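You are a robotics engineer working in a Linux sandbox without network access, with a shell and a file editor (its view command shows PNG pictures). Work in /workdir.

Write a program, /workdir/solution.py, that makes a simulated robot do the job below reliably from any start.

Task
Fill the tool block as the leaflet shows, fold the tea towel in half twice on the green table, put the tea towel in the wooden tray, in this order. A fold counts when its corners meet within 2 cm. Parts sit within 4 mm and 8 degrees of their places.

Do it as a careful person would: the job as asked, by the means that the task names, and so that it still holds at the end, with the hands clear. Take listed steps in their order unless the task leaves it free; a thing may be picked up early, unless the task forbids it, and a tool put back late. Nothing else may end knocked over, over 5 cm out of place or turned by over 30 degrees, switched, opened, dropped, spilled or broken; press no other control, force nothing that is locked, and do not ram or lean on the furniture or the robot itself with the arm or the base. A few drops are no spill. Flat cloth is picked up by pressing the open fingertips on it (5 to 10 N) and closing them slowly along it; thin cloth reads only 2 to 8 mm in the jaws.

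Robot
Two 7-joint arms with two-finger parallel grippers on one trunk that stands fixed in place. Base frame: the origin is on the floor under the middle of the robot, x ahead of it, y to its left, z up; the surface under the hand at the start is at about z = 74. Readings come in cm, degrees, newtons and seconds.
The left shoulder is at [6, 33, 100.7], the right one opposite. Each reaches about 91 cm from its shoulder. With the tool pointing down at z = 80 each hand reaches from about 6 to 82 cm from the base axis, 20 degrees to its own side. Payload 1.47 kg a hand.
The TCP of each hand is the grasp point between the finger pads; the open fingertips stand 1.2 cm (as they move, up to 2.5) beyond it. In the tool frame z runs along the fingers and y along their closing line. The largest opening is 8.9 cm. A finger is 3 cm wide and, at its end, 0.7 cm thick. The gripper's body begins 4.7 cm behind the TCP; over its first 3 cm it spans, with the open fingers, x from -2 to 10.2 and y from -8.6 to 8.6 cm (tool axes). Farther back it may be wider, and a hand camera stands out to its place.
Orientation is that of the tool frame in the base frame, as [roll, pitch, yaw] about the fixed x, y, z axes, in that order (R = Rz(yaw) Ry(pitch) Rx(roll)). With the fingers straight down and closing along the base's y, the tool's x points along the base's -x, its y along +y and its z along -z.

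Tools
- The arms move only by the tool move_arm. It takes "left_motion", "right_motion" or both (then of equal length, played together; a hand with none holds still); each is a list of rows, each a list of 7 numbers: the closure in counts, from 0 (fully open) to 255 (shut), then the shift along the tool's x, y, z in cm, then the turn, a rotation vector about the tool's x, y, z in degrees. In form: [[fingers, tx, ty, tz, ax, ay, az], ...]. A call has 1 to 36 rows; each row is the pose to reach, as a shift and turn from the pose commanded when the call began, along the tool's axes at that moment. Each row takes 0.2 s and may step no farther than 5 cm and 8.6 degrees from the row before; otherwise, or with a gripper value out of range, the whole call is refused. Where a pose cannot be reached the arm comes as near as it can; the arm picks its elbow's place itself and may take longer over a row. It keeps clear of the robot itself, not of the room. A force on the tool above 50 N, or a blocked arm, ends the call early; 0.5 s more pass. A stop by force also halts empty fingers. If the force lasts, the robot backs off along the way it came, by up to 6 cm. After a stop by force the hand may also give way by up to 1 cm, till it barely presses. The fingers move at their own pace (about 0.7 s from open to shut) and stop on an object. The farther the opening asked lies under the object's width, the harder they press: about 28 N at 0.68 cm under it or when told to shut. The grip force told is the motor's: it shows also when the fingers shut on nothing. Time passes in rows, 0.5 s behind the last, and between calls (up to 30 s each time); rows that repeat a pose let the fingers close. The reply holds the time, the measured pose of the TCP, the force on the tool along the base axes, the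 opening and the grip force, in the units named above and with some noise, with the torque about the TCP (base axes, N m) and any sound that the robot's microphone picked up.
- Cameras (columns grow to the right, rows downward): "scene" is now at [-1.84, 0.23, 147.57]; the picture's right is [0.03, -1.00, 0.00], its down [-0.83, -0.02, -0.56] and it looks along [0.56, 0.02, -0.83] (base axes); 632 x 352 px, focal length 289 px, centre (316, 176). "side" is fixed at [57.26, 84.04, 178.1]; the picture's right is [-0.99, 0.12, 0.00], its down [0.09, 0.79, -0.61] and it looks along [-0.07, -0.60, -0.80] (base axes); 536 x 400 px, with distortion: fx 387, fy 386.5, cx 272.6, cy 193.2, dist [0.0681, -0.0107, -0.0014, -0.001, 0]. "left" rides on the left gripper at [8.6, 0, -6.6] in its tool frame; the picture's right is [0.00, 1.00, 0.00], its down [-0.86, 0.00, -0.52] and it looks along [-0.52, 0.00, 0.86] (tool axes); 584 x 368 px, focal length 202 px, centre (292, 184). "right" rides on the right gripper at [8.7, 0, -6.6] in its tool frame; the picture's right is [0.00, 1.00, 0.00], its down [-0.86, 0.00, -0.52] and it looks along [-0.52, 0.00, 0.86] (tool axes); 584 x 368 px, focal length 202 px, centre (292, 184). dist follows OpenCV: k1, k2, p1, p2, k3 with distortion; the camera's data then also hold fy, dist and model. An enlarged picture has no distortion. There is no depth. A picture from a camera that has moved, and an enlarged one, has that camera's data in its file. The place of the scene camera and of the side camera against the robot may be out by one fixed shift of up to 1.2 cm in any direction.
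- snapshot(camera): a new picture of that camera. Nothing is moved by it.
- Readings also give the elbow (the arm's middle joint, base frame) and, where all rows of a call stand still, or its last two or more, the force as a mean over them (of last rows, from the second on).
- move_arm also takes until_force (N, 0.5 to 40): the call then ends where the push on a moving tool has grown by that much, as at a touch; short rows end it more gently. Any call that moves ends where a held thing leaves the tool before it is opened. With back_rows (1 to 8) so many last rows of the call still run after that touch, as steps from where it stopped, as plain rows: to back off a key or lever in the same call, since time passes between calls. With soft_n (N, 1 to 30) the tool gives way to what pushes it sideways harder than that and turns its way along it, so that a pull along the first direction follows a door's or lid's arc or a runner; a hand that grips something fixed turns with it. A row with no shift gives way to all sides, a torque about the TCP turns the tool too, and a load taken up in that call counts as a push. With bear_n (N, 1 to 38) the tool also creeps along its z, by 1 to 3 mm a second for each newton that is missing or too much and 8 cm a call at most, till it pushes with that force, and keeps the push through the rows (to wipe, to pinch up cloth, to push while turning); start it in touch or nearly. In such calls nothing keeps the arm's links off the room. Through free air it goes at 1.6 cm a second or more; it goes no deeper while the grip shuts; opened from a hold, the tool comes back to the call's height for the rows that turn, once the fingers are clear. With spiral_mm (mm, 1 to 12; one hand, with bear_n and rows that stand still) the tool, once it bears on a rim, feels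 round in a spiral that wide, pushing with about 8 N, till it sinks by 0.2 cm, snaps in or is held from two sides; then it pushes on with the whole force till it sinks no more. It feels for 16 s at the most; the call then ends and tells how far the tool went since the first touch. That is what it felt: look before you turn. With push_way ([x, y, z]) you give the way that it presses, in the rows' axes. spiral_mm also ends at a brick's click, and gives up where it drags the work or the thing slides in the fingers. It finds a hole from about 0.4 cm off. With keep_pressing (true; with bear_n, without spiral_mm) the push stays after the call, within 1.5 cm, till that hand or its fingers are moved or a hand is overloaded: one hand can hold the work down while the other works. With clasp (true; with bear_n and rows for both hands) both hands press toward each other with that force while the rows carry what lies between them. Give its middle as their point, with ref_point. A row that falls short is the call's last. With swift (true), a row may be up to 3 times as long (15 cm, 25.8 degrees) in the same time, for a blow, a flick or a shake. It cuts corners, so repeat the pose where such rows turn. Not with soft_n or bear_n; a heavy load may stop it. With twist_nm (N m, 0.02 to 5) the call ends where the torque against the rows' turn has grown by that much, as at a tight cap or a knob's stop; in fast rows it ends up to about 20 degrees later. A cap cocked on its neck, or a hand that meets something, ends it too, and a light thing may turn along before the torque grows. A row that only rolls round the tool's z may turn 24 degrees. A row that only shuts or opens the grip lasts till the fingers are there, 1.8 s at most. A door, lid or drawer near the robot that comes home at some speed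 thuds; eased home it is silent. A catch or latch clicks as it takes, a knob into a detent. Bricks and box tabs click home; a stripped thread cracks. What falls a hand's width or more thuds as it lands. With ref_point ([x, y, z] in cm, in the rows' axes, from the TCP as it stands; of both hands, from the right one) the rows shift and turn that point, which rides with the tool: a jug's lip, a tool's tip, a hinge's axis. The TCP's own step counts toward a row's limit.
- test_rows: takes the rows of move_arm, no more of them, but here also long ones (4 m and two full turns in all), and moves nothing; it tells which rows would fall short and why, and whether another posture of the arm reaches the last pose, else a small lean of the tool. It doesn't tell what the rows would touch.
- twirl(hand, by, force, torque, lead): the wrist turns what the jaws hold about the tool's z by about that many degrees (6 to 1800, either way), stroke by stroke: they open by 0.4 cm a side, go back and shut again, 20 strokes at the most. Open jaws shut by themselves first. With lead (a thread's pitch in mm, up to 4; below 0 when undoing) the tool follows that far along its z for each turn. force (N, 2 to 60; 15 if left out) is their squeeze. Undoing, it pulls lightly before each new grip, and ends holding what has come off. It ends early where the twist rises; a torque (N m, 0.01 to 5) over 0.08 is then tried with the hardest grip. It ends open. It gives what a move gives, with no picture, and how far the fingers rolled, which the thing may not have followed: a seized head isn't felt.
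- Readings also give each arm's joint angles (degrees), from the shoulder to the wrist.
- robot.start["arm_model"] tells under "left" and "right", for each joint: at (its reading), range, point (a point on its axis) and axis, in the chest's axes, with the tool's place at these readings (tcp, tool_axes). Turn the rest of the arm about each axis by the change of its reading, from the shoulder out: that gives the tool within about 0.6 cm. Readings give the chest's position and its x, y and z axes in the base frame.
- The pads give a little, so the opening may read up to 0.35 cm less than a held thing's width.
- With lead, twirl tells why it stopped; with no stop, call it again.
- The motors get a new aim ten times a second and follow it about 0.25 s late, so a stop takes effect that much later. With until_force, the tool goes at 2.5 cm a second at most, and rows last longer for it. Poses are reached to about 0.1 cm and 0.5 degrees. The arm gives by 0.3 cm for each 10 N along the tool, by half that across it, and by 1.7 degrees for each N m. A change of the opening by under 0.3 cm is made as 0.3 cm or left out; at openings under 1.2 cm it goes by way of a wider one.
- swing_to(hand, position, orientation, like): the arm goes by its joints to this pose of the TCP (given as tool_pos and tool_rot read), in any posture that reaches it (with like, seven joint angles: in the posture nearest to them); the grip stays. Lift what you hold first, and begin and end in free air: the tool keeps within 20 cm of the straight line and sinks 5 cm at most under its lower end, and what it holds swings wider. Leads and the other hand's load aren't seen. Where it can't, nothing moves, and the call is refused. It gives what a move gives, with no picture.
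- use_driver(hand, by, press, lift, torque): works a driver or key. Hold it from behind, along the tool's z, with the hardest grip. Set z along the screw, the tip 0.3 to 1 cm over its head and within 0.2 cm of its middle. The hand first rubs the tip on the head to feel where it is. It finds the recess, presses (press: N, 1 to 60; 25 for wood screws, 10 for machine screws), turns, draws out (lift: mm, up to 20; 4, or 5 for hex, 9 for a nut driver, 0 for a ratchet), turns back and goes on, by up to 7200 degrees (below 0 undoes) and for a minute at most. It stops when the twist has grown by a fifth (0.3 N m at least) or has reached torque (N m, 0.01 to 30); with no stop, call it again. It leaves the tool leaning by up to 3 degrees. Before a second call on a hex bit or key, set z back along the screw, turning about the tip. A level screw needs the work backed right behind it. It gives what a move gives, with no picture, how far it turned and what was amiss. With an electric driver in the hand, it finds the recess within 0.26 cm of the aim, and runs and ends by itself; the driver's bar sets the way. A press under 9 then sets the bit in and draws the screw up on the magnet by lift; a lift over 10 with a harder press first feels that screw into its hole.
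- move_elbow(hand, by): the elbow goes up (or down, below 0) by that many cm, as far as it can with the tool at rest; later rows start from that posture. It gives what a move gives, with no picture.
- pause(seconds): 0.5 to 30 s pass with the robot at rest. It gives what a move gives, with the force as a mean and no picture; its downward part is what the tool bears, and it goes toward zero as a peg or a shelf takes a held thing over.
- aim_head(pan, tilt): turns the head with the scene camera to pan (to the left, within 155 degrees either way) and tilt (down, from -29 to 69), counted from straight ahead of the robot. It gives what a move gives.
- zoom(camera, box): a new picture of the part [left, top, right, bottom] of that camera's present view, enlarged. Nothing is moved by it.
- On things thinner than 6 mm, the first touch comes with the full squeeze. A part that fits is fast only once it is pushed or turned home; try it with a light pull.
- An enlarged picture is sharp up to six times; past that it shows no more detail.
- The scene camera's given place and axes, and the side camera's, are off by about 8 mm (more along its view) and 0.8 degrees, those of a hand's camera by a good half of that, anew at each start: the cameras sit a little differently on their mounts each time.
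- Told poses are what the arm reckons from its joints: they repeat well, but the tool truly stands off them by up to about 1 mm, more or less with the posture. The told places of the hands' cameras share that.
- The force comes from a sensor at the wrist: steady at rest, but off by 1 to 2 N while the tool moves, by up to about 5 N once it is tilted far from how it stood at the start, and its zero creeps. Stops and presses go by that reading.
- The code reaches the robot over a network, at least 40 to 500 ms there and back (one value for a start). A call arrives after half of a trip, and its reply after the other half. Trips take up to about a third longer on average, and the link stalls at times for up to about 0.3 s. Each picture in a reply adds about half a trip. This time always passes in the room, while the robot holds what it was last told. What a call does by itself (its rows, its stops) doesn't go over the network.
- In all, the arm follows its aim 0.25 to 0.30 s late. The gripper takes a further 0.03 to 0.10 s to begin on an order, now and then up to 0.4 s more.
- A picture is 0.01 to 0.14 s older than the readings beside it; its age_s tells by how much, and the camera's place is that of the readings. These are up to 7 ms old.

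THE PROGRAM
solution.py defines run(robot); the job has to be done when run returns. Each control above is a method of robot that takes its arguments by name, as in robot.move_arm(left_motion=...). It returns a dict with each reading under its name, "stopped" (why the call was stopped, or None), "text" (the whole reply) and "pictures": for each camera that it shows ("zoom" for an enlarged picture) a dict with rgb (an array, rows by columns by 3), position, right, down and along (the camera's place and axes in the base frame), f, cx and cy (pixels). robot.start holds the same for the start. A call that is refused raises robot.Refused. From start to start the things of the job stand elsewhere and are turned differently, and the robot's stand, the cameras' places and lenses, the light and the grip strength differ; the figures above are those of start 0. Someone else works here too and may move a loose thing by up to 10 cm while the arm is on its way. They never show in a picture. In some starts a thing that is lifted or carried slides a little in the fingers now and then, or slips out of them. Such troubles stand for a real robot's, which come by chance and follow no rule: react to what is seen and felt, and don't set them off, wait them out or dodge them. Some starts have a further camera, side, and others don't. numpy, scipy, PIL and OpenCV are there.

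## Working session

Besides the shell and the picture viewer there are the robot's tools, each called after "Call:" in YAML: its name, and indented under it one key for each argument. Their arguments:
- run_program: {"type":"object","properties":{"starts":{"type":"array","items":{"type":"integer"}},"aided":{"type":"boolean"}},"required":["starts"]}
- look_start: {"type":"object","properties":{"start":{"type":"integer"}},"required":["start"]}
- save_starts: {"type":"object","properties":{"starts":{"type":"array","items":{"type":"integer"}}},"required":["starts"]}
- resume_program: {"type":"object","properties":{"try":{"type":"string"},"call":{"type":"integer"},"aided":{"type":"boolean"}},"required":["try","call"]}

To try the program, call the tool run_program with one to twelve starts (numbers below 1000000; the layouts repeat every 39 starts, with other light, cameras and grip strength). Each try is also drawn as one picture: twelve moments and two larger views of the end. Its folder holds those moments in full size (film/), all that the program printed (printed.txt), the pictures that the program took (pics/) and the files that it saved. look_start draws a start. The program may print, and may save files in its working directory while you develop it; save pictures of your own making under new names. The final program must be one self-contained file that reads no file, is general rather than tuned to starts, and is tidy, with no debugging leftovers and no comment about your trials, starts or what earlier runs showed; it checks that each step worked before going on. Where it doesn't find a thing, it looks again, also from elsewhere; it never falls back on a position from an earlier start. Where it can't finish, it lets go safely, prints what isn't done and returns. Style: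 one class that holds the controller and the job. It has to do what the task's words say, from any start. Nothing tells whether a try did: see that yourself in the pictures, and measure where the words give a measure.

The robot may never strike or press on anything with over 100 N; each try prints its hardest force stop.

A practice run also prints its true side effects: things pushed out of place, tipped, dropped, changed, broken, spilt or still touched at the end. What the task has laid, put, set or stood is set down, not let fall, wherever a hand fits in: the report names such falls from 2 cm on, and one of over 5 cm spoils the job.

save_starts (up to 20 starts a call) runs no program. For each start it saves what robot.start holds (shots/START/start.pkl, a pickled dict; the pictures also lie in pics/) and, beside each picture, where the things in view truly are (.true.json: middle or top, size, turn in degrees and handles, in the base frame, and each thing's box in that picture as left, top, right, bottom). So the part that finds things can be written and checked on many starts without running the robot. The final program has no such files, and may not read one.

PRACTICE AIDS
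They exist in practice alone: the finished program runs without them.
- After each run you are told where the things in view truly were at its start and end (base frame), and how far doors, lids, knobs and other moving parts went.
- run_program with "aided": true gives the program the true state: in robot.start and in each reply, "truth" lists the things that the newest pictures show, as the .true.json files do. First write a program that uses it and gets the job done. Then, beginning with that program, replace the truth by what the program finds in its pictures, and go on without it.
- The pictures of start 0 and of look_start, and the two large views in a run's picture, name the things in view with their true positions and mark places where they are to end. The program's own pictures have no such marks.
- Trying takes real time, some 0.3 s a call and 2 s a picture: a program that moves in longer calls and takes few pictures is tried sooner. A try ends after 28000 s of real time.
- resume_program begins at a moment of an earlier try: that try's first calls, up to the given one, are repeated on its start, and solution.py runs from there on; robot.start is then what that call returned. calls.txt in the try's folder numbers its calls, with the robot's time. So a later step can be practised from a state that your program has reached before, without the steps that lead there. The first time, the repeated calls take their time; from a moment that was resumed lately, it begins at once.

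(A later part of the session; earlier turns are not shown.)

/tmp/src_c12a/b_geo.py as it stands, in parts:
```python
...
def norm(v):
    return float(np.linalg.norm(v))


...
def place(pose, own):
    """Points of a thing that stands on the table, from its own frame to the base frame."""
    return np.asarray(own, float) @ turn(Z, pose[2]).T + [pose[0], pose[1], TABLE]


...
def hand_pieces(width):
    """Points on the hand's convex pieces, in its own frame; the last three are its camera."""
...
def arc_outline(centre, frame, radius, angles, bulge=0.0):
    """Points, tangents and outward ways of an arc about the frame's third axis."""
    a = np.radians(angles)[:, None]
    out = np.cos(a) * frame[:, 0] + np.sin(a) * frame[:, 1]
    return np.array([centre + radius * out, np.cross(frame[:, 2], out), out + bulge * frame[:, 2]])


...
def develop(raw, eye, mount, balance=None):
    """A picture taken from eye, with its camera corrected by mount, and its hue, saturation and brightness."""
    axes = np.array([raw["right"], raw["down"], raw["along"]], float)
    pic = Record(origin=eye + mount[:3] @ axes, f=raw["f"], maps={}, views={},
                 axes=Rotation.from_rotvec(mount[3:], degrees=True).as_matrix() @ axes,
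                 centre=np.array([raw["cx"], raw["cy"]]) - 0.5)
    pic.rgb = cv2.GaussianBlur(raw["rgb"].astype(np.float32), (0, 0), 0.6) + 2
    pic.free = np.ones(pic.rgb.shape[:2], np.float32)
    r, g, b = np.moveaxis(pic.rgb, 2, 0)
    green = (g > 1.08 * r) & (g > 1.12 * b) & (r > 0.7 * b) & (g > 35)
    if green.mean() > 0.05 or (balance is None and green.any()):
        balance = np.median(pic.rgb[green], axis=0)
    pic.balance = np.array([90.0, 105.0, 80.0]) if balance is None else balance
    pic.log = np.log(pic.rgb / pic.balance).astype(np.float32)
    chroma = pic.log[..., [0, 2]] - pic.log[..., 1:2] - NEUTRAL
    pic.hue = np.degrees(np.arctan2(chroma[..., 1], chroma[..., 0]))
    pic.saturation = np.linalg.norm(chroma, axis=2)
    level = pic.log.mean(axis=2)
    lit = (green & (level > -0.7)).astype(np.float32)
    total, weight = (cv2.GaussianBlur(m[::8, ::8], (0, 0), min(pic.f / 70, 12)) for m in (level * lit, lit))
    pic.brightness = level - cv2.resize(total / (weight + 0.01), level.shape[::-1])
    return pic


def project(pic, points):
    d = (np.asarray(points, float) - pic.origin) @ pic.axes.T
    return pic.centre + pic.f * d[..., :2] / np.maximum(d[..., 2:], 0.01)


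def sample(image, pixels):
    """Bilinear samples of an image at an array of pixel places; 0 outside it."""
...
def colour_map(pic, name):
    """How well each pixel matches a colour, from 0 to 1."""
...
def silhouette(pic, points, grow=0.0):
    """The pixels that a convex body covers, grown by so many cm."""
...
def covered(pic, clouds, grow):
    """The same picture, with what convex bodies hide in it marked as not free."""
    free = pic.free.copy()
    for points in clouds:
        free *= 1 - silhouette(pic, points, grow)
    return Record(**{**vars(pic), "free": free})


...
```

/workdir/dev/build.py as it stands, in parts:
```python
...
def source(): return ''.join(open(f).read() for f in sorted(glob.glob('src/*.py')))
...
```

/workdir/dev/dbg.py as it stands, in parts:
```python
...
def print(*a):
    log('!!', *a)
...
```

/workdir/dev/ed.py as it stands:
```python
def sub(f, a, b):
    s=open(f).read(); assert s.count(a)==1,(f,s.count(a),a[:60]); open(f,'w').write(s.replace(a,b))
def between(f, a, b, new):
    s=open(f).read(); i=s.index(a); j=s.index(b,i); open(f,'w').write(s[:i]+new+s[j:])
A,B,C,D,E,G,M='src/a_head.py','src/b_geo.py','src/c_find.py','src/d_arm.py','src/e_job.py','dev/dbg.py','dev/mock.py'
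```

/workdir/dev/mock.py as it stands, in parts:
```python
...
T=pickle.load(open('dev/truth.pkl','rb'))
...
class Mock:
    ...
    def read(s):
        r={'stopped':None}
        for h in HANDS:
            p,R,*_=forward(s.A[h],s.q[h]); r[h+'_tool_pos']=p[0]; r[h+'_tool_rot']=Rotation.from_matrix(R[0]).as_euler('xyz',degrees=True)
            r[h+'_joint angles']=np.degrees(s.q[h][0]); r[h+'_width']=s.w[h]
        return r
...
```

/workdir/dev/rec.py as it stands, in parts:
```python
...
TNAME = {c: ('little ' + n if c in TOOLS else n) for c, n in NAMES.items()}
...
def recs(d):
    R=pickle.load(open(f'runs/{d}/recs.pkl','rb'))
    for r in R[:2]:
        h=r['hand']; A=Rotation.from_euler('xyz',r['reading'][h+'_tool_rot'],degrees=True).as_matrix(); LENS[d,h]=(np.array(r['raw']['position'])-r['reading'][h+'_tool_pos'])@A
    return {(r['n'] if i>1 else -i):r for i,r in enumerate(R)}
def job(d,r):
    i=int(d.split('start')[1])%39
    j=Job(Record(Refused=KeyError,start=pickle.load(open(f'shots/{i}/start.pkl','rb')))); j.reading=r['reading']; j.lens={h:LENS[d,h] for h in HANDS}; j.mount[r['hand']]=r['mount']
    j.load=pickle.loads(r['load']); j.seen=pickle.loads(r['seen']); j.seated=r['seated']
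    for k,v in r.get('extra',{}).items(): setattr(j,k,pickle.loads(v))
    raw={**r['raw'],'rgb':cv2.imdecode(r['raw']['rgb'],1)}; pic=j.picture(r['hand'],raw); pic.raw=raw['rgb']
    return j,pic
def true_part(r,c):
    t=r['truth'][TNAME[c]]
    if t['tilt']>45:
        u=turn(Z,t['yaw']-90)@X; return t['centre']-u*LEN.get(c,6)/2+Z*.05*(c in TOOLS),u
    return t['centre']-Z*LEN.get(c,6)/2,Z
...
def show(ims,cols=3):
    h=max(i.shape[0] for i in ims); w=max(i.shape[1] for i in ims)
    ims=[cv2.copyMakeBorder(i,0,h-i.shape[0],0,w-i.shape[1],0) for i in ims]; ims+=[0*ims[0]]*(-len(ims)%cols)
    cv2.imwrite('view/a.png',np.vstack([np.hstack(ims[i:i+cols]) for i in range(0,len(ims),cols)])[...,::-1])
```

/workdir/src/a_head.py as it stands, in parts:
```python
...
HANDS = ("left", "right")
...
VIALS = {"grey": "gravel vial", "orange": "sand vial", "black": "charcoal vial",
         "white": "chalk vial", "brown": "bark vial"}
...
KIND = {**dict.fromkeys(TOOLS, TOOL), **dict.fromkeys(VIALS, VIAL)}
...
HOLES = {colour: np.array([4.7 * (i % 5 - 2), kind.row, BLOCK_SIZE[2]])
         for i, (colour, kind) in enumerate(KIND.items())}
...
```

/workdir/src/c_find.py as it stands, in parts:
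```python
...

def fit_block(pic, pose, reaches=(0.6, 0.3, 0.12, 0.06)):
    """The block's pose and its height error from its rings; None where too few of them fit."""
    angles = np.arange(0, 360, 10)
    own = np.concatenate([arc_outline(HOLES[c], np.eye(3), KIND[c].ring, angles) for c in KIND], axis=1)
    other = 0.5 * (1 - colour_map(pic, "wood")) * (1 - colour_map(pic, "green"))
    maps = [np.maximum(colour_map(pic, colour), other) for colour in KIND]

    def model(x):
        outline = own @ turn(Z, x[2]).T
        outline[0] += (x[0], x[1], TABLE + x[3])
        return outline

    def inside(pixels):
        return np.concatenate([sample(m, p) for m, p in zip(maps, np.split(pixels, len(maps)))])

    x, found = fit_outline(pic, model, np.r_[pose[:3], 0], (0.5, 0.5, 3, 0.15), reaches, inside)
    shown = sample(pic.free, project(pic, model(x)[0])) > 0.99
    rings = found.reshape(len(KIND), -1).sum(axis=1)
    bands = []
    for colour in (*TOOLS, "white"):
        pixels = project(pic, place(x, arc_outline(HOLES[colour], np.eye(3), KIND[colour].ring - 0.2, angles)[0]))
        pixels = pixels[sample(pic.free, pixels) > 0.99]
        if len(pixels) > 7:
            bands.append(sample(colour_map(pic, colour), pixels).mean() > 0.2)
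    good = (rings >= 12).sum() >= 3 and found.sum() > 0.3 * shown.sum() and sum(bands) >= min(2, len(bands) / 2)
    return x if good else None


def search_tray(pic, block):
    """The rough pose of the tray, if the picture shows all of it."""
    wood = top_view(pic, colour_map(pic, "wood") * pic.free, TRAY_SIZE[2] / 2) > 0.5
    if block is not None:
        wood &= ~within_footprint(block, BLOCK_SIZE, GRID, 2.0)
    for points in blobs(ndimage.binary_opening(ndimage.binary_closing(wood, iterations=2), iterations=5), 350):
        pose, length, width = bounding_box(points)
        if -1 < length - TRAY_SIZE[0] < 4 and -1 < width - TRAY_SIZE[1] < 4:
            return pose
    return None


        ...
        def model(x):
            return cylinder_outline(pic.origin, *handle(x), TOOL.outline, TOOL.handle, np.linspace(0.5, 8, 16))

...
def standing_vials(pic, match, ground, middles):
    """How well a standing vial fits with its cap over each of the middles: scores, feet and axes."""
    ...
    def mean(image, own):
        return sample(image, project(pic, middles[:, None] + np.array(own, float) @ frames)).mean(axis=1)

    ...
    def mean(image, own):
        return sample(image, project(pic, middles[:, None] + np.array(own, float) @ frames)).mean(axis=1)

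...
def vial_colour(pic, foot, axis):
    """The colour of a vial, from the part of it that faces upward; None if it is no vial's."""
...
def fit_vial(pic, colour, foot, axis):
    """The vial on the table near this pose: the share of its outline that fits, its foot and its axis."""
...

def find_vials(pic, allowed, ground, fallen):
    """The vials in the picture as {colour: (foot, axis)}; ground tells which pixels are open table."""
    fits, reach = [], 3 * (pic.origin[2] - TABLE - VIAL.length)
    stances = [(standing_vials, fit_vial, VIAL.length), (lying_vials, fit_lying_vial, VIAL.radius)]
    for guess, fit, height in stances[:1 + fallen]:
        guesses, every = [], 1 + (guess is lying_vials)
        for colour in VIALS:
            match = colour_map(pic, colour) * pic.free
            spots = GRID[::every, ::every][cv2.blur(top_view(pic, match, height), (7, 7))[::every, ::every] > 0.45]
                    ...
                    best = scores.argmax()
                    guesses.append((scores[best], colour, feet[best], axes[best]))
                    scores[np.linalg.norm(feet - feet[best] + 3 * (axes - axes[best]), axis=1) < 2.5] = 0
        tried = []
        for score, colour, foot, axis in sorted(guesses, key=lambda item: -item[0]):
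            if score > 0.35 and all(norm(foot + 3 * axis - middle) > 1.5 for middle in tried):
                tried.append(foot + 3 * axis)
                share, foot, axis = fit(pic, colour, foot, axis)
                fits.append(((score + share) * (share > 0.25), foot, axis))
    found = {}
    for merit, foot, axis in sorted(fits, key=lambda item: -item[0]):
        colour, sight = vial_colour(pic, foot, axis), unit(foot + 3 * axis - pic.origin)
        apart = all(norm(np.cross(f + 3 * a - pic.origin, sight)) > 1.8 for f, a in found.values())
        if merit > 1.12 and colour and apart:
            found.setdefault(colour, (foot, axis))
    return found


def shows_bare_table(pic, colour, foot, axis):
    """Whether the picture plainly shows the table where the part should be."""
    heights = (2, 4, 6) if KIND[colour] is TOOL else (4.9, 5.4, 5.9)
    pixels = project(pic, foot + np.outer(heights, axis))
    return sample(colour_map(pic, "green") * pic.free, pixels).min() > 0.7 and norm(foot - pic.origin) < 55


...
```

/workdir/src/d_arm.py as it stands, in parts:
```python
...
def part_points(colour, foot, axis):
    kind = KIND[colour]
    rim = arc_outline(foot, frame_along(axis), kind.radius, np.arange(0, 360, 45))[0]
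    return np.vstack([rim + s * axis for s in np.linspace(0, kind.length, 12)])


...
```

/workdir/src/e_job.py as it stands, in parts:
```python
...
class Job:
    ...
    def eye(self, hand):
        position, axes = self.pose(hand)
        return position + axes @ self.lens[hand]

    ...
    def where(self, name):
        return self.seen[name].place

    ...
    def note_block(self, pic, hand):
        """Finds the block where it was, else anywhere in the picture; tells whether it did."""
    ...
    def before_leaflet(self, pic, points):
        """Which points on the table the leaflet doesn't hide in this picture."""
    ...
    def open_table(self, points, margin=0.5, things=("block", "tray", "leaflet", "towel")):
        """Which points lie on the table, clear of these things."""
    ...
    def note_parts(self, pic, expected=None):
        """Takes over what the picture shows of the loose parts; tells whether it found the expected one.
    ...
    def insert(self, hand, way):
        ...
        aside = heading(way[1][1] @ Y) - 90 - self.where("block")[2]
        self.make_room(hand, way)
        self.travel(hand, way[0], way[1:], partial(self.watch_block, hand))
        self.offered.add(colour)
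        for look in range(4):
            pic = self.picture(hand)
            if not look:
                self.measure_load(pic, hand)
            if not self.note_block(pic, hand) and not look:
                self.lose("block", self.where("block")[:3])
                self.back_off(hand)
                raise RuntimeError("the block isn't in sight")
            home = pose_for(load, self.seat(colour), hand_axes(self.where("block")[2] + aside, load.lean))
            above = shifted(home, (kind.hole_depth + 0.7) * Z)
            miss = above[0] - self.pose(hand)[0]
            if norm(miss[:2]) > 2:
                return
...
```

View /workdir/view/a.png

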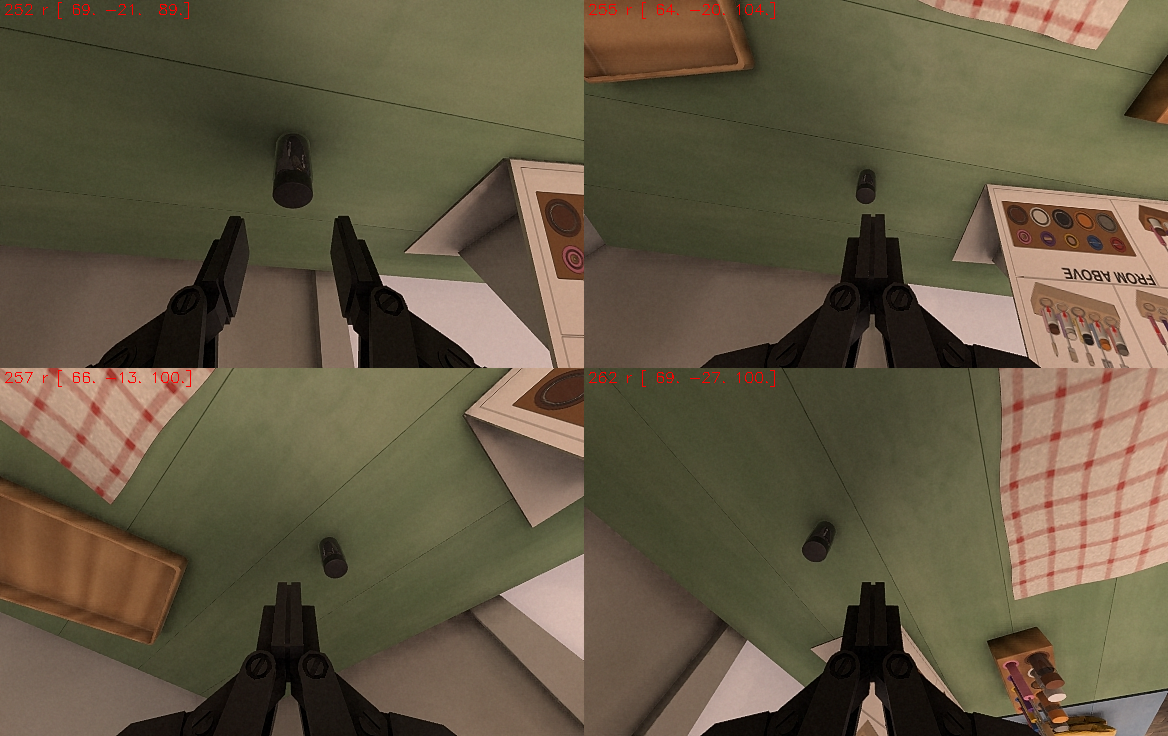

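```bash
cd /workdir && cat >> dev/rec.py <<'E'
import glob,json
def loadpic(d,n):
    f=glob.glob(f'runs/{d}/pics/{int(n):03d}_*.png')[0]; j=json.load(open(f[:-3]+'json')); j['rgb']=cv2.imread(f)[...,::-1].copy()
    pic=develop(j,np.array(j['position']),np.zeros(6)); pic.raw=j['rgb']; return pic
E
cat > /tmp/r1.py <<'E'
exec(open('dev/rec.py').read())
for n in (252,255,257,262,264,266,271):
    pic=loadpic('072_start27310',n)
    foot=np.array([79.6,-18.9,74])
    px=project(pic,foot+list(product((-0.5,0,0.5),(-0.5,0,0.5),[6])))
    print(n,pic.balance,sample(pic.rgb,px).mean(0),'hue',np.median(sample(pic.hue,px)).round(),'sat',sample(pic.saturation,px).mean().round(2),'br',sample(pic.brightness,px).mean().round(2),{c:sample(colour_map(pic,c),px).mean().round(2) for c in VIALS})
E
python /tmp/r1.py
```

```text
252 [ 90. 105.  80.] [29.9  23.33 20.5 ] hue -21.0 sat 0.23 br -1.33 {'grey': np.float32(0.0), 'orange': np.float32(0.0), 'black': np.float32(0.01), 'white': np.float32(0.0), 'brown': np.float32(0.49)}
255 [ 90. 105.  80.] [42.27 33.98 30.2 ] hue -21.0 sat 0.2 br -0.95 {'grey': np.float32(0.0), 'orange': np.float32(0.0), 'black': np.float32(0.1), 'white': np.float32(0.0), 'brown': np.float32(0.52)}
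257 [ 90. 105.  80.] [38.49 30.75 27.11] hue -22.0 sat 0.2 br -1.05 {'grey': np.float32(0.0), 'orange': np.float32(0.0), 'black': np.float32(0.06), 'white': np.float32(0.0), 'brown': np.float32(0.68)}
262 [ 90. 105.  80.] [41.25 32.78 29.23] hue -13.0 sat 0.21 br -0.98 {'grey': np.float32(0.0), 'orange': np.float32(0.0), 'black': np.float32(0.04), 'white': np.float32(0.0), 'brown': np.float32(0.44)}
264 [ 90. 105.  80.] [24.57 18.   14.18] hue -33.0 sat 0.34 br -1.61 {'grey': np.float32(0.0), 'orange': np.float32(0.0), 'black': np.float32(0.0), 'white': np.float32(0.0), 'brown': np.float32(0.07)}
266 [ 90. 105.  80.] [38.91 30.63 27.18] hue -19.0 sat 0.22 br -1.05 {'grey': np.float32(0.0), 'orange': np.float32(0.0), 'black': np.float32(0.01), 'white': np.float32(0.0), 'brown': np.float32(0.55)}
271 [ 90. 105.  80.] [53.21 42.88 38.1 ] hue -21.0 sat 0.19 br -0.73 {'grey': np.float32(0.0), 'orange': np.float32(0.0), 'black': np.float32(0.11), 'white': np.float32(0.0), 'brown': np.float32(0.53)}
```

```bash
cd /workdir && cat > /tmp/r1.py <<'E'
exec(open('dev/rec.py').read())
seen={}
for d in sorted(glob.glob('runs/*_start*')):
    k=int(d.split('start')[1].split('_')[0]) if d.split('start')[1].split('_')[0].isdigit() else None
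    if k is None: continue
    for h in HANDS:
        if (k,h) in seen: continue
        fs=sorted(glob.glob(f'{d}/pics/*_{h}.png'))
        if not fs: continue
        im=cv2.GaussianBlur(cv2.imread(fs[0])[...,::-1].astype(np.float32),(0,0),1)+2
        L=np.log(im); c=L[...,[0,2]]-L[...,1:2]; gn=-c.sum(-1)
        m=(im[...,1]>35)&(c[...,0]<.05)&(c[...,1]<-.05)&(c[...,0]-c[...,1]>-.35)
        t=np.percentile(gn[m],75) if m.any() else 0
        m&=abs(gn-t)<.08
        seen[k,h]=np.r_[np.median(c[m],axis=0),np.median(im[...,1][m]),m.mean()]
A=np.array(list(seen.values())); print(len(A)); print(np.percentile(A,[0,1,5,25,50,75,95,99,100],axis=0))
K=list(seen)
for i in np.argsort(-A[:,0])[:14]: print(K[i],A[i])
for i in np.argsort(-A[:,1])[:8]: print(K[i],A[i])
print(np.corrcoef(A[:,:2].T))
E
python /tmp/r1.py
```

```text
204
[[ -0.27  -0.41  89.     0.18]
 [ -0.26  -0.38  91.51   0.21]
 [ -0.23  -0.35  98.21   0.25]
 [ -0.19  -0.3  108.75   0.28]
 [ -0.16  -0.27 120.04   0.3 ]
 [ -0.14  -0.25 134.68   0.33]
 [ -0.1   -0.21 147.77   0.35]
 [ -0.07  -0.18 164.68   0.36]
 [ -0.    -0.17 170.22   0.39]]
(27310, 'right') [-0.   -0.38 91.47  0.32]
(27308, 'right') [-0.07 -0.41 99.32  0.31]
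(27311, 'left') [ -0.07  -0.32 126.45   0.26]
(19507, 'right') [ -0.08  -0.38 111.72   0.29]
(27309, 'right') [ -0.08  -0.31 141.27   0.33]
(15669, 'right') [ -0.08  -0.36 106.36   0.31]
(12090, 'left') [ -0.09  -0.33 140.82   0.27]
(27309, 'left') [ -0.1   -0.31 131.57   0.26]
(15675, 'left') [ -0.1   -0.32 119.3    0.3 ]
(10013, 'left') [ -0.1   -0.3  123.86   0.29]
(12101, 'right') [ -0.1   -0.33 121.97   0.3 ]
(23424, 'left') [ -0.1   -0.29 148.71   0.32]
(7804, 'right') [ -0.1   -0.29 106.5    0.31]
(7830, 'right') [ -0.1   -0.3  102.76   0.32]
(15600, 'left') [ -0.27  -0.17 135.83   0.25]
(27301, 'left') [ -0.18  -0.18 138.77   0.25]
(15601, 'left') [ -0.26  -0.18 151.97   0.39]
(27301, 'right') [ -0.23  -0.19 103.     0.28]
(23426, 'right') [ -0.25  -0.19 112.48   0.32]
(15658, 'right') [ -0.27  -0.19 102.36   0.3 ]
(23418, 'left') [ -0.24  -0.19 107.95   0.19]
(23418, 'right') [ -0.23  -0.19 105.89   0.3 ]
[[ 1.   -0.72]
 [-0.72  1.  ]]
```

```bash
cd /workdir && cat > /tmp/e1.py <<'E'
exec(open('dev/ed.py').read())
sub(B,'green = (g > 1.08 * r) & (g > 1.12 * b) & (r > 0.7 * b) & (g > 35)','green = (g * g > 1.28 * r * b) & (r > 0.7 * b) & (r < 1.8 * b) & (g > 35)')
E
python /tmp/e1.py; cat >> dev/rec.py <<'E'
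def handpose(pic):
    a=np.radians(31.2); own=np.array([[0,1,0],[-np.cos(a),0,-np.sin(a)],[-np.sin(a),0,np.cos(a)]]); R=pic.axes.T@own
    return pic.origin-R@(8.6,0,-6.6),R
E
cat > /tmp/r1.py <<'E'
exec(open('dev/rec.py').read())
for n in (252,257,264):
    pic=loadpic('072_start27310',n)
    foot=np.array([79.6,-18.9,74])
    px=project(pic,foot+list(product((-0.5,0,0.5),(-0.5,0,0.5),[6])))
    print(n,pic.balance,'sat',sample(pic.saturation,px).mean().round(2),'br',sample(pic.brightness,px).mean().round(2),find_vials(pic,lambda p:np.ones(p.shape[:-1],bool),colour_map(pic,'green'),False))
import inspect
src=source(); i=src.index('def fit_block'); code=src[i:src.index('def search_tray')].replace('    return x if good','    print(x,rings,shown.reshape(10,-1).sum(1),found.sum(),shown.sum(),bands); global dbg; dbg=(model(x)[0],found,shown)\n    return x if good'); exec(code)
pose=np.array([61.3,33.7,-95,0]); ims=[]
for n in (293,295,302):
    pic=loadpic('072_start27313',n); p,R=handpose(pic)
    for piece in hand_pieces(3.0)[:-3]: pic.free*=1-silhouette(pic,p+piece@R.T,.1)
    cl=[part_points(c,place(pose,HOLES[c]-KIND[c].hole_depth*Z),Z) for c in KIND if c!='grey']+[part_points('grey',p-2.3*Z,Z)]
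    pic=covered(pic,cl,.1); print(fit_block(pic,pose))
    im=(pic.raw*(.5+.5*pic.free[...,None])).astype(np.uint8)
    im=cv2.resize(im,None,fx=2,fy=2)
    for q,f,s in zip(project(pic,dbg[0]),*dbg[1:]):
        if s: cv2.circle(im,tuple(np.round(2*q+.5).astype(int)),1,(0,255,0) if f else (255,0,0),-1)
    ims.append(im[120:520,:800])
show(ims[:2],1)
E
python /tmp/r1.py
```

```text
252 [77.82 77.87 53.32] sat 0.07 br -1.03 {'black': (array([ 80.08, -18.71,  74.  ]), array([0., 0., 1.]))}
257 [92.34 92.73 64.44] sat 0.05 br -0.79 {'black': (array([ 79.94, -18.84,  74.  ]), array([0., 0., 1.]))}
264 [79.35 79.05 54.7 ] sat 0.17 br -1.39 {}
[ 61.09  33.93 -95.06  -0.82] [11  0  0  9  7 36 16 18 21 17] [13  4  4 11 10 36 23 22 23 23] 135 169 [np.True_, np.True_, np.True_]
[ 61.09  33.93 -95.06  -0.82]
[ 61.25  33.94 -95.04  -0.85] [ 1 10  0  0  0 32 17  8  7  7] [13 10  0  0  0 32 20 13  8  8] 82 104 [np.False_, np.True_]
None
[ 61.25  33.95 -95.    -0.82] [ 3 10  0  0  0 32 18  9  7  8] [14 10  0  0  0 32 19 15  7  8] 87 105 [np.False_, np.True_]
None
```

View /workdir/view/a.png

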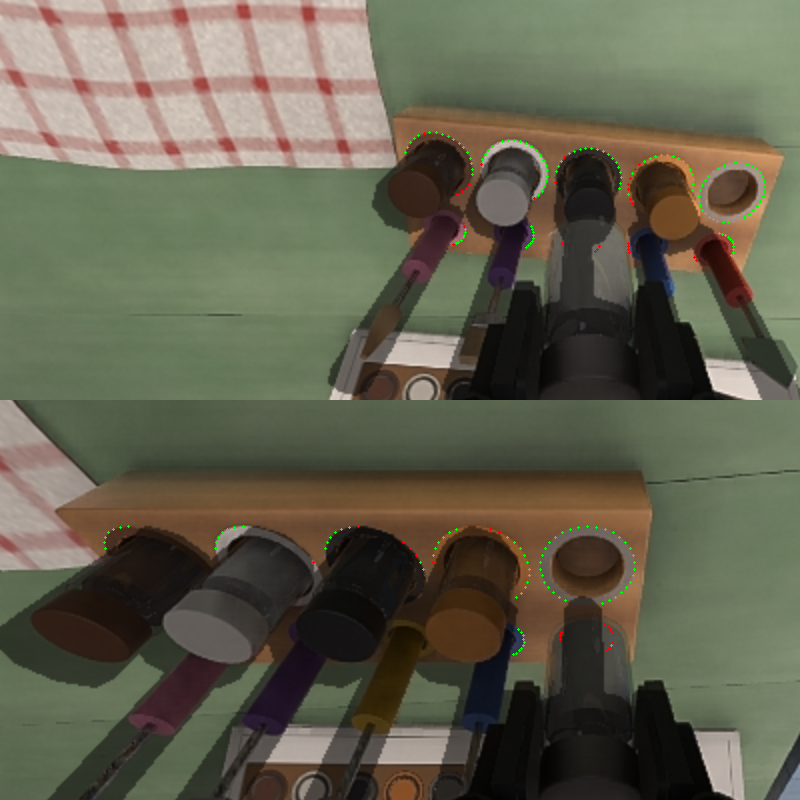

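```bash
cd /workdir && cat > /tmp/e1.py <<'E'
exec(open('dev/ed.py').read())
sub(C,'''    good = (rings >= 12).sum() >= 3 and found.sum() > 0.3 * shown.sum() and sum(bands) >= min(2, len(bands) / 2)
    return x if good else None
''','''    needed = 0.3 * shown.sum() if (rings >= 12).sum() >= 3 else max(0.6 * shown.sum(), 40)
    return x if found.sum() > needed and sum(bands) >= min(2, len(bands) / 2) else None
''')
sub(E,'if not self.note_block(pic, hand) and not look:','if not self.note_block(pic, hand) and not look and self.failures[colour] < 4:')
E
python /tmp/e1.py; for d in 27316 27307; do grep -B3 "isn't where" runs/071_start$d/log.txt | cut -c1-150; done; cat > /tmp/r1.py <<'E'
exec(open('dev/rec.py').read())
ims=[]
for d,ns,c in (('071_start27316',range(120,130),'black'),('071_start27316',range(217,227),'grey'),('071_start27307',range(165,174),'grey'),('071_start27331',range(15,38),'grey')):
    R=recs(d)
    for n in [n for n in R if n in ns]:
        r=R[n]; j,pic=job(d,r); foot,axis=true_part(r,c)
        px=project(pic,foot+list(product((-0.5,0,0.5),(-0.5,0,0.5),[6])))
        was=j.where(c)[0] if c in j.seen else None
        j.failures[c]=1
        ok=j.note_parts(pic,c if was is not None else None)
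        print(d,n,r['hand'],pic.origin,'sat',sample(pic.saturation,px).mean().round(2),'br',sample(pic.brightness,px).mean().round(2),'was',was,'true',foot,ok,j.where(c)[0] if c in j.seen else None)
        im=pic.raw.copy(); cv2.putText(im,f'{d[-2:]} {n}',(3,14),0,.5,(255,0,0),1); cv2.circle(im,tuple(px[4].astype(int)),25,(255,0,0),1); ims.append(im)
show(ims[:12],3)
E
python /tmp/r1.py
```

```text
[120 p31 t242]  let go at [0.06 0.03 0.01]
[122 p31 t245]  seated err [ 0.01  0.01 -0.  ] yaw 86.0 tilt 0 dyaw -1
[122 p31 t245] pick black left  yaw 74 lean 0 open 4.9
!! Trying again: the charcoal vial isn't where it was seen.
--
[216 p55 t438]  seated err [0.01 0.06 0.  ] yaw 37.0 tilt 0 
[216 p55 t438] pick grey right aside yaw 12 lean 15 open 4.9
[219 p55 t446]  swing right [-2.  1.  1. -0.  1.  0. -1.]
!! Trying again: the gravel vial isn't where it was seen.
[165 p39 t372]  seated err [-0.03 -0.03  0.  ] yaw 160.0 tilt 0 
[165 p39 t372] pick grey left  yaw -12 lean 0 open 4.9
[167 p39 t380]  swing left [ 1.  1. -0.  0. -1. -1.  1.]
!! Trying again: the gravel vial isn't where it was seen.
071_start27316 125 left [71.91  4.61 91.53] sat 0.04 br -0.88 was [73.92 13.67 74.  ] true [74.8 13.  74. ] False [73.92 13.67 74.  ]
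071_start27316 128 left [ 61.97  16.47 101.15] sat 0.05 br -0.66 was [73.92 13.67 74.  ] true [74.8 13.  74. ] True [74.6  13.18 74.  ]
071_start27316 222 right [ 72.52 -18.38  89.03] sat 0.02 br -0.21 was [ 82.43 -16.34  74.  ] true [ 82.4 -16.5  74. ] False [ 82.43 -16.34  74.  ]
071_start27316 225 right [ 62.89 -17.42 104.86] sat 0.02 br 0.25 was [ 82.43 -16.34  74.  ] true [ 82.4 -16.5  74. ] True [ 82.32 -16.47  74.  ]
071_start27307 170 left [32.78 27.52 91.43] sat 0.01 br -0.18 was [41.6  25.28 74.  ] true [41.7 25.2 74. ] False [41.6  25.28 74.  ]
071_start27307 173 left [ 29.97  28.16 101.26] sat 0.03 br 0.13 was [41.6  25.28 74.  ] true [41.7 25.2 74. ] True [76.42 49.99 75.5 ]
071_start27331 15 right [ 47.34 -17.66 106.93] sat 0.03 br 0.27 was [71.42 -7.78 74.  ] true [61.7 -0.4 74. ] False None
071_start27331 18 left [ 54.72   2.35 105.82] sat 0.02 br 0.21 was None true [61.7 -0.4 74. ] False None
071_start27331 20 left [ 53.55  -5.61 101.82] sat 0.02 br 0.21 was None true [61.7 -0.4 74. ] False None
071_start27331 24 left [ 61.63   5.92 101.77] sat 0.02 br 0.18 was None true [61.7 -0.4 74. ] False [49.96  5.16 74.  ]
071_start27331 26 left [ 52.62   4.58 100.81] sat 0.02 br 0.18 was [49.96  5.15 74.  ] true [61.7 -0.4 74. ] False [49.96  5.15 74.  ]
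071_start27331 28 left [ 50.61   3.41 112.71] sat 0.02 br 0.24 was [49.96  5.15 74.  ] true [61.7 -0.4 74. ] True [47.96  4.59 74.  ]
071_start27331 32 left [ 69.31 -10.96 101.94] sat 0.03 br 0.22 was [47.96  4.6  74.  ] true [61.7 -0.4 74. ] False None
071_start27331 35 left [ 38.7   11.51 101.9 ] sat 0.08 br -0.05 was None true [61.7 -0.4 74. ] False None
071_start27331 37 left [37.27  3.75 97.79] sat 0.05 br 0.3 was None true [61.7 -0.4 74. ] False [61.23 -0.56 74.  ]
```

View /workdir/view/a.png

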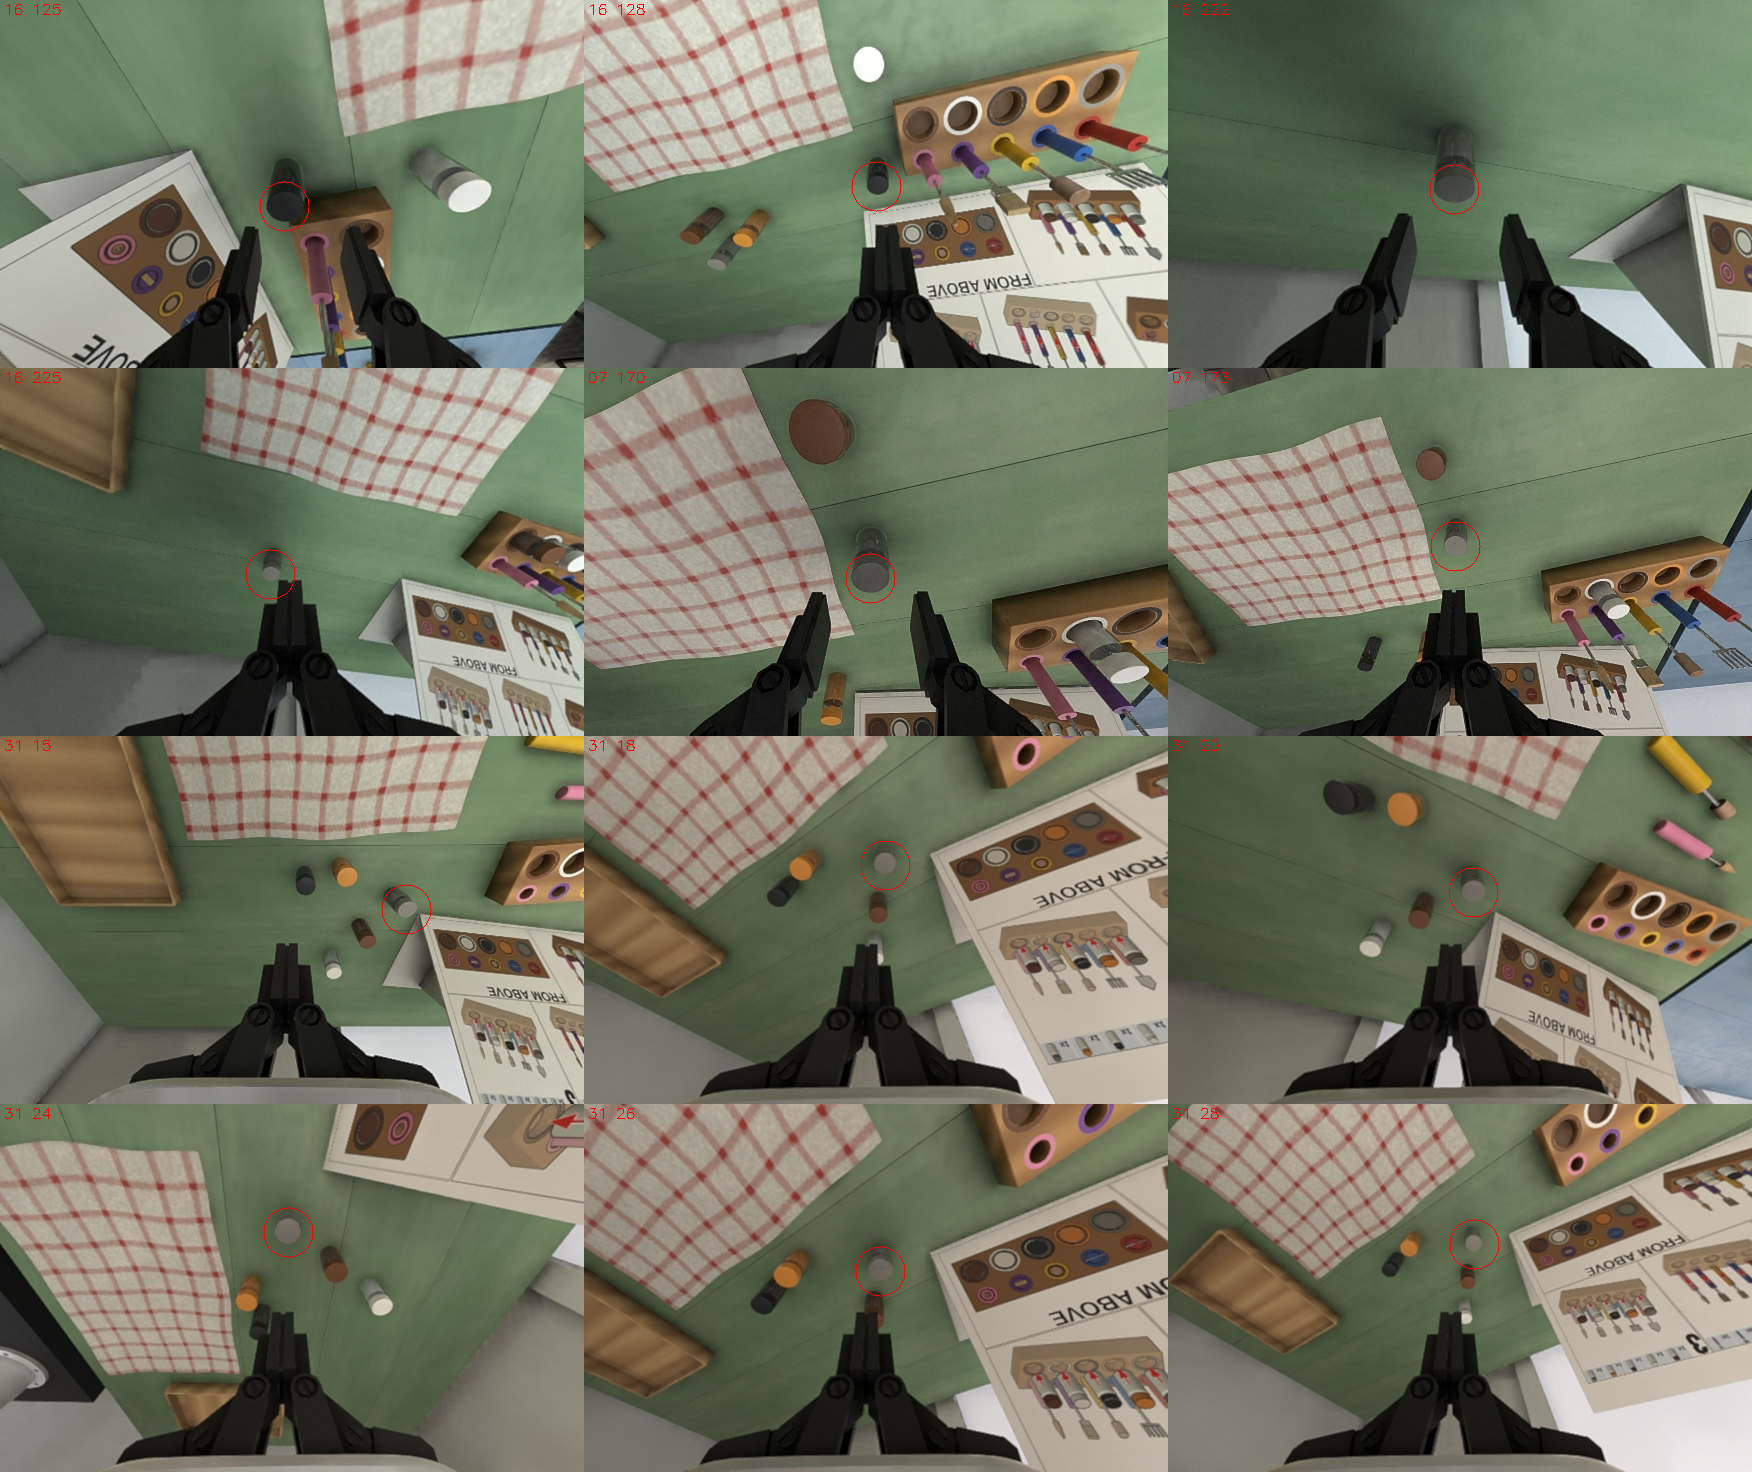

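```bash
cd /workdir && cat > dev/caps.py <<'E'
exec(open('dev/rec.py').read())
rows=[]
for d in sorted(glob.glob('runs/071_*')+glob.glob('runs/035_*')):
    d=d[5:]
    try: R=recs(d)
    except Exception as e: continue
    for n,r in R.items():
        held={l.colour for l in pickle.loads(r['load']).values() if l}
        cs=[c for c in VIALS if c not in r['seated'] and c not in held and TNAME[c] in r['truth'] and r['truth'][TNAME[c]]['tilt']<10]
        if not cs or held: continue
        j,pic=job(d,r)
        for c in cs:
            foot,axis=true_part(r,c); px=project(pic,foot+list(product((-0.6,0,0.6),(-0.6,0,0.6),[6])))
            dist=norm(foot+6*Z-pic.origin)
            if dist>42 or sample(pic.free,px).min()<.99 or (foot-pic.origin)@pic.axes[2]<3 or not j.before_leaflet(pic,foot[None])[0]: continue
            b=sample(pic.brightness,px)
            if b.std()>.12: continue
            ring=project(pic,arc_outline(foot,np.eye(3),3.0,np.arange(0,360,15))[0]); g=sample(colour_map(pic,'green')*pic.free,ring)>.7
            loc=np.median(sample(pic.brightness,ring)[g]) if g.sum()>3 else np.nan
            rows.append((list(VIALS).index(c),dist,np.median(sample(pic.hue,px)),sample(pic.saturation,px).mean(),b.mean(),loc,int(d[-2:]),n))
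np.save('/tmp/caps.npy',rows)
E
time python dev/caps.py; python - <<'E'
import numpy as np
np.set_printoptions(precision=2,suppress=True,linewidth=200)
A=np.load('/tmp/caps.npy')
for i,c in enumerate('grey orange black white brown'.split()):
    for lo,hi in ((0,16),(16,42)):
        a=A[(A[:,0]==i)&(A[:,1]>lo)&(A[:,1]<=hi)]; q=[0,2,50,98,100]
        print(c,hi,len(a),'hue',np.percentile(a[:,2],q).round(),'sat',np.percentile(a[:,3],q),'br',np.percentile(a[:,4],q),'rel',np.nanpercentile(a[:,4]-a[:,5],q))
E
```

```text
grey 16 24 hue [-107. -104.  -66.  117.  133.] sat [0.01 0.01 0.02 0.03 0.04] br [-0.21 -0.2   0.08  0.25  0.3 ] rel [-0.18 -0.18  0.1   0.25  0.29]
grey 42 75 hue [-128. -120.  -77.  -27.  -13.] sat [0.01 0.01 0.03 0.06 0.07] br [0.09 0.14 0.25 0.38 0.42] rel [0.14 0.15 0.26 0.39 0.43]
orange 16 32 hue [-63. -62. -57. -50. -50.] sat [0.52 0.52 0.78 0.89 0.89] br [-0.16 -0.14  0.06  0.25  0.35] rel [-0.11 -0.08  0.08  0.28  0.41]
orange 42 69 hue [-69. -67. -61. -57. -57.] sat [0.54 0.62 0.79 0.9  0.92] br [0.09 0.12 0.21 0.29 0.31] rel [0.11 0.13 0.24 0.32 0.33]
black 16 24 hue [ 18.  24.  76. 129. 134.] sat [0.02 0.02 0.04 0.07 0.08] br [-1.04 -1.02 -0.82 -0.06 -0.04] rel [-0.96 -0.95 -0.79 -0.07 -0.05]
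black 42 61 hue [-21.  -0.  91. 129. 132.] sat [0.02 0.02 0.05 0.07 0.07] br [-0.87 -0.85 -0.69 -0.37 -0.32] rel [-0.82 -0.81 -0.67 -0.32 -0.3 ]
white 16 16 hue [-152. -146.   72.  145.  161.] sat [0.01 0.01 0.01 0.03 0.03] br [0.48 0.5  0.69 0.8  0.8 ] rel [0.54 0.56 0.7  0.83 0.84]
white 42 70 hue [-172. -163.   78.  162.  172.] sat [0.   0.   0.02 0.05 0.06] br [0.65 0.66 0.79 0.9  0.94] rel [0.65 0.65 0.79 0.95 0.98]
brown 16 24 hue [-43. -42. -38. -33. -33.] sat [0.37 0.38 0.46 0.53 0.53] br [-0.8  -0.72 -0.38 -0.21 -0.21] rel [-0.76 -0.69 -0.37 -0.21 -0.2 ]
brown 42 76 hue [-45. -44. -38. -27. -26.] sat [0.27 0.27 0.48 0.55 0.58] br [-0.37 -0.36 -0.26 -0.07 -0.03] rel [-0.4  -0.39 -0.27 -0.07 -0.05]
real	0m16.384s
user	0m15.652s
sys	0m0.656s
```

```bash
cd /workdir && cat > /tmp/r1.py <<'E'
exec(open('dev/rec.py').read())
d='071_start27331'; R=recs(d)
print({k:v.place for k,v in job(d,R[18])[0].seen.items() if k in ('leaflet','block')})
for n in (15,18,20,24,26,28):
    r=R[n]; j,pic=job(d,r); foot,axis=true_part(r,'grey')
    ground=colour_map(pic,'green')
    sp=foot+np.array([(a,b,0) for a in np.arange(-1,1.1,.25) for b in np.arange(-1,1.1,.25)])
    sc,ft,ax=standing_vials(pic,colour_map(pic,'grey')*pic.free,ground,sp); b=sc.argmax()
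    f=fit_vial(pic,'grey',ft[b],Z)
    print(n,sc[b].round(2),f[0].round(2),f[1]-foot,vial_colour(pic,*f[1:]),j.open_table(foot,-.3,['block']),j.open_table(foot,-.3,['leaflet']),j.before_leaflet(pic,foot[None]), j.where('leaflet'))
A=np.load('/tmp/caps.npy'); print(A[(A[:,0]==2)&(A[:,4]>-.4)])
E
python /tmp/r1.py
```

```text
{'leaflet': array([77.82, 24.6 , -8.  ]), 'block': array([ 56.71,  27.53, 273.71,  -0.34])}
15 0.66 0.17 [0.49 0.73 0.  ] grey True True [ True] [77.82 24.6  -8.  ]
18 0.77 0.31 [-0.05 -0.06  0.  ] grey True True [ True] [77.82 24.6  -8.  ]
20 0.69 0.14 [0.2  0.15 0.  ] grey True True [ True] [77.82 24.6  -8.  ]
24 0.77 0.39 [-0.12 -0.    0.  ] grey True True [ True] [77.82 24.6  -8.  ]
26 0.68 0.17 [ 0.2  -0.15  0.  ] grey True True [ True] [77.82 24.6  -8.  ]
28 0.7 0.32 [-0.1 -0.1  0. ] grey True True [ True] [77.82 24.6  -8.  ]
[[  2.    36.59  80.25   0.04  -0.32  -0.02   7.    17.  ]
 [  2.    12.26 108.54   0.05  -0.09   0.01  20.   185.  ]
 [  2.    12.2  105.84   0.05  -0.04   0.01  20.   201.  ]
 [  2.    33.54 109.4    0.05  -0.36  -0.06  30.    13.  ]
 [  2.    25.2  131.28   0.04  -0.39   0.    31.    32.  ]]
```

```bash
cd /workdir && cat > dev/cands.py <<'E'
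exec(open('dev/rec.py').read())
src=source(); i=src.index('def find_vials'); code=src[i:src.index('def shows_bare_table')].replace("                fits.append(","                CAND.append((score,share,foot,axis,colour,vial_colour(pic,foot,axis)))\n                fits.append("); exec(code)
rows=[]; part=int(sys.argv[1])
for d in sorted(glob.glob('runs/071_*')+glob.glob('runs/035_*'))[part::2]:
    d=d[5:]
    try: R=recs(d)
    except Exception as e: continue
    for n,r in R.items():
        if any(pickle.loads(r['load']).values()) or not VIALS.keys()-r['seated']: continue
        for stray in (0,1):
            j,pic=job(d,r); CAND=[]
            if stray: j.failures.update(VIALS.keys())
            j.note_parts(pic)
            T={c:true_part(r,c) for c in VIALS if TNAME[c] in r['truth']}
            for score,share,foot,axis,c0,c1 in CAND:
                e={c:norm(foot+3*axis-f-3*a) for c,(f,a) in T.items()}; c=min(e,key=e.get) if e else None
                ok=c is not None and e[c]<1.6 and abs(axis[2]-T[c][1][2])<.5
                rows.append(dict(d=d,n=n,stray=stray,score=score,share=share,foot=foot,up=axis[2]>.5,c0=c0,c1=c1,true=c if ok else None,near=e.get(c,99),dist=norm(foot-pic.origin),err=e.get(c,99)))
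pickle.dump(rows,open(f'/tmp/cands{part}.pkl','wb'))
E
time (python dev/cands.py 0 & python dev/cands.py 1; wait); cat > dev/cands2.py <<'E'
import pickle,numpy as np
np.set_printoptions(precision=2,suppress=True,linewidth=200)
R=pickle.load(open('/tmp/cands0.pkl','rb'))+pickle.load(open('/tmp/cands1.pkl','rb'))
import cv2
im=np.full((520,1560,3),255,np.uint8)
for k,(stray,up) in enumerate(((0,True),(1,True),(1,False))):
    for r in R:
        if r['stray']==stray and r['up']==up and r['c1']:
            col=(0,160,0) if r['true']==r['c1'] else (255,0,0) if r['true'] else (0,160,255) if r['near']<4 else (0,0,255)
            cv2.circle(im,(int(520*k+(r['score']-.3)*700),int(510-r['share']*500)),2,col,-1)
    f=lambda s,h:(int(520*k+(s-.3)*700),int(510-h*500))
    cv2.polylines(im,[np.array([f(.35,.77),f(.87,.25),f(1,.25)])],False,(0,0,0))
cv2.imwrite('view/a.png',im)
E
python dev/cands2.py
```

```text
Still running in the background as job /tmp/bash_jobs.1000/f8a967230247 (pid 15319).
```

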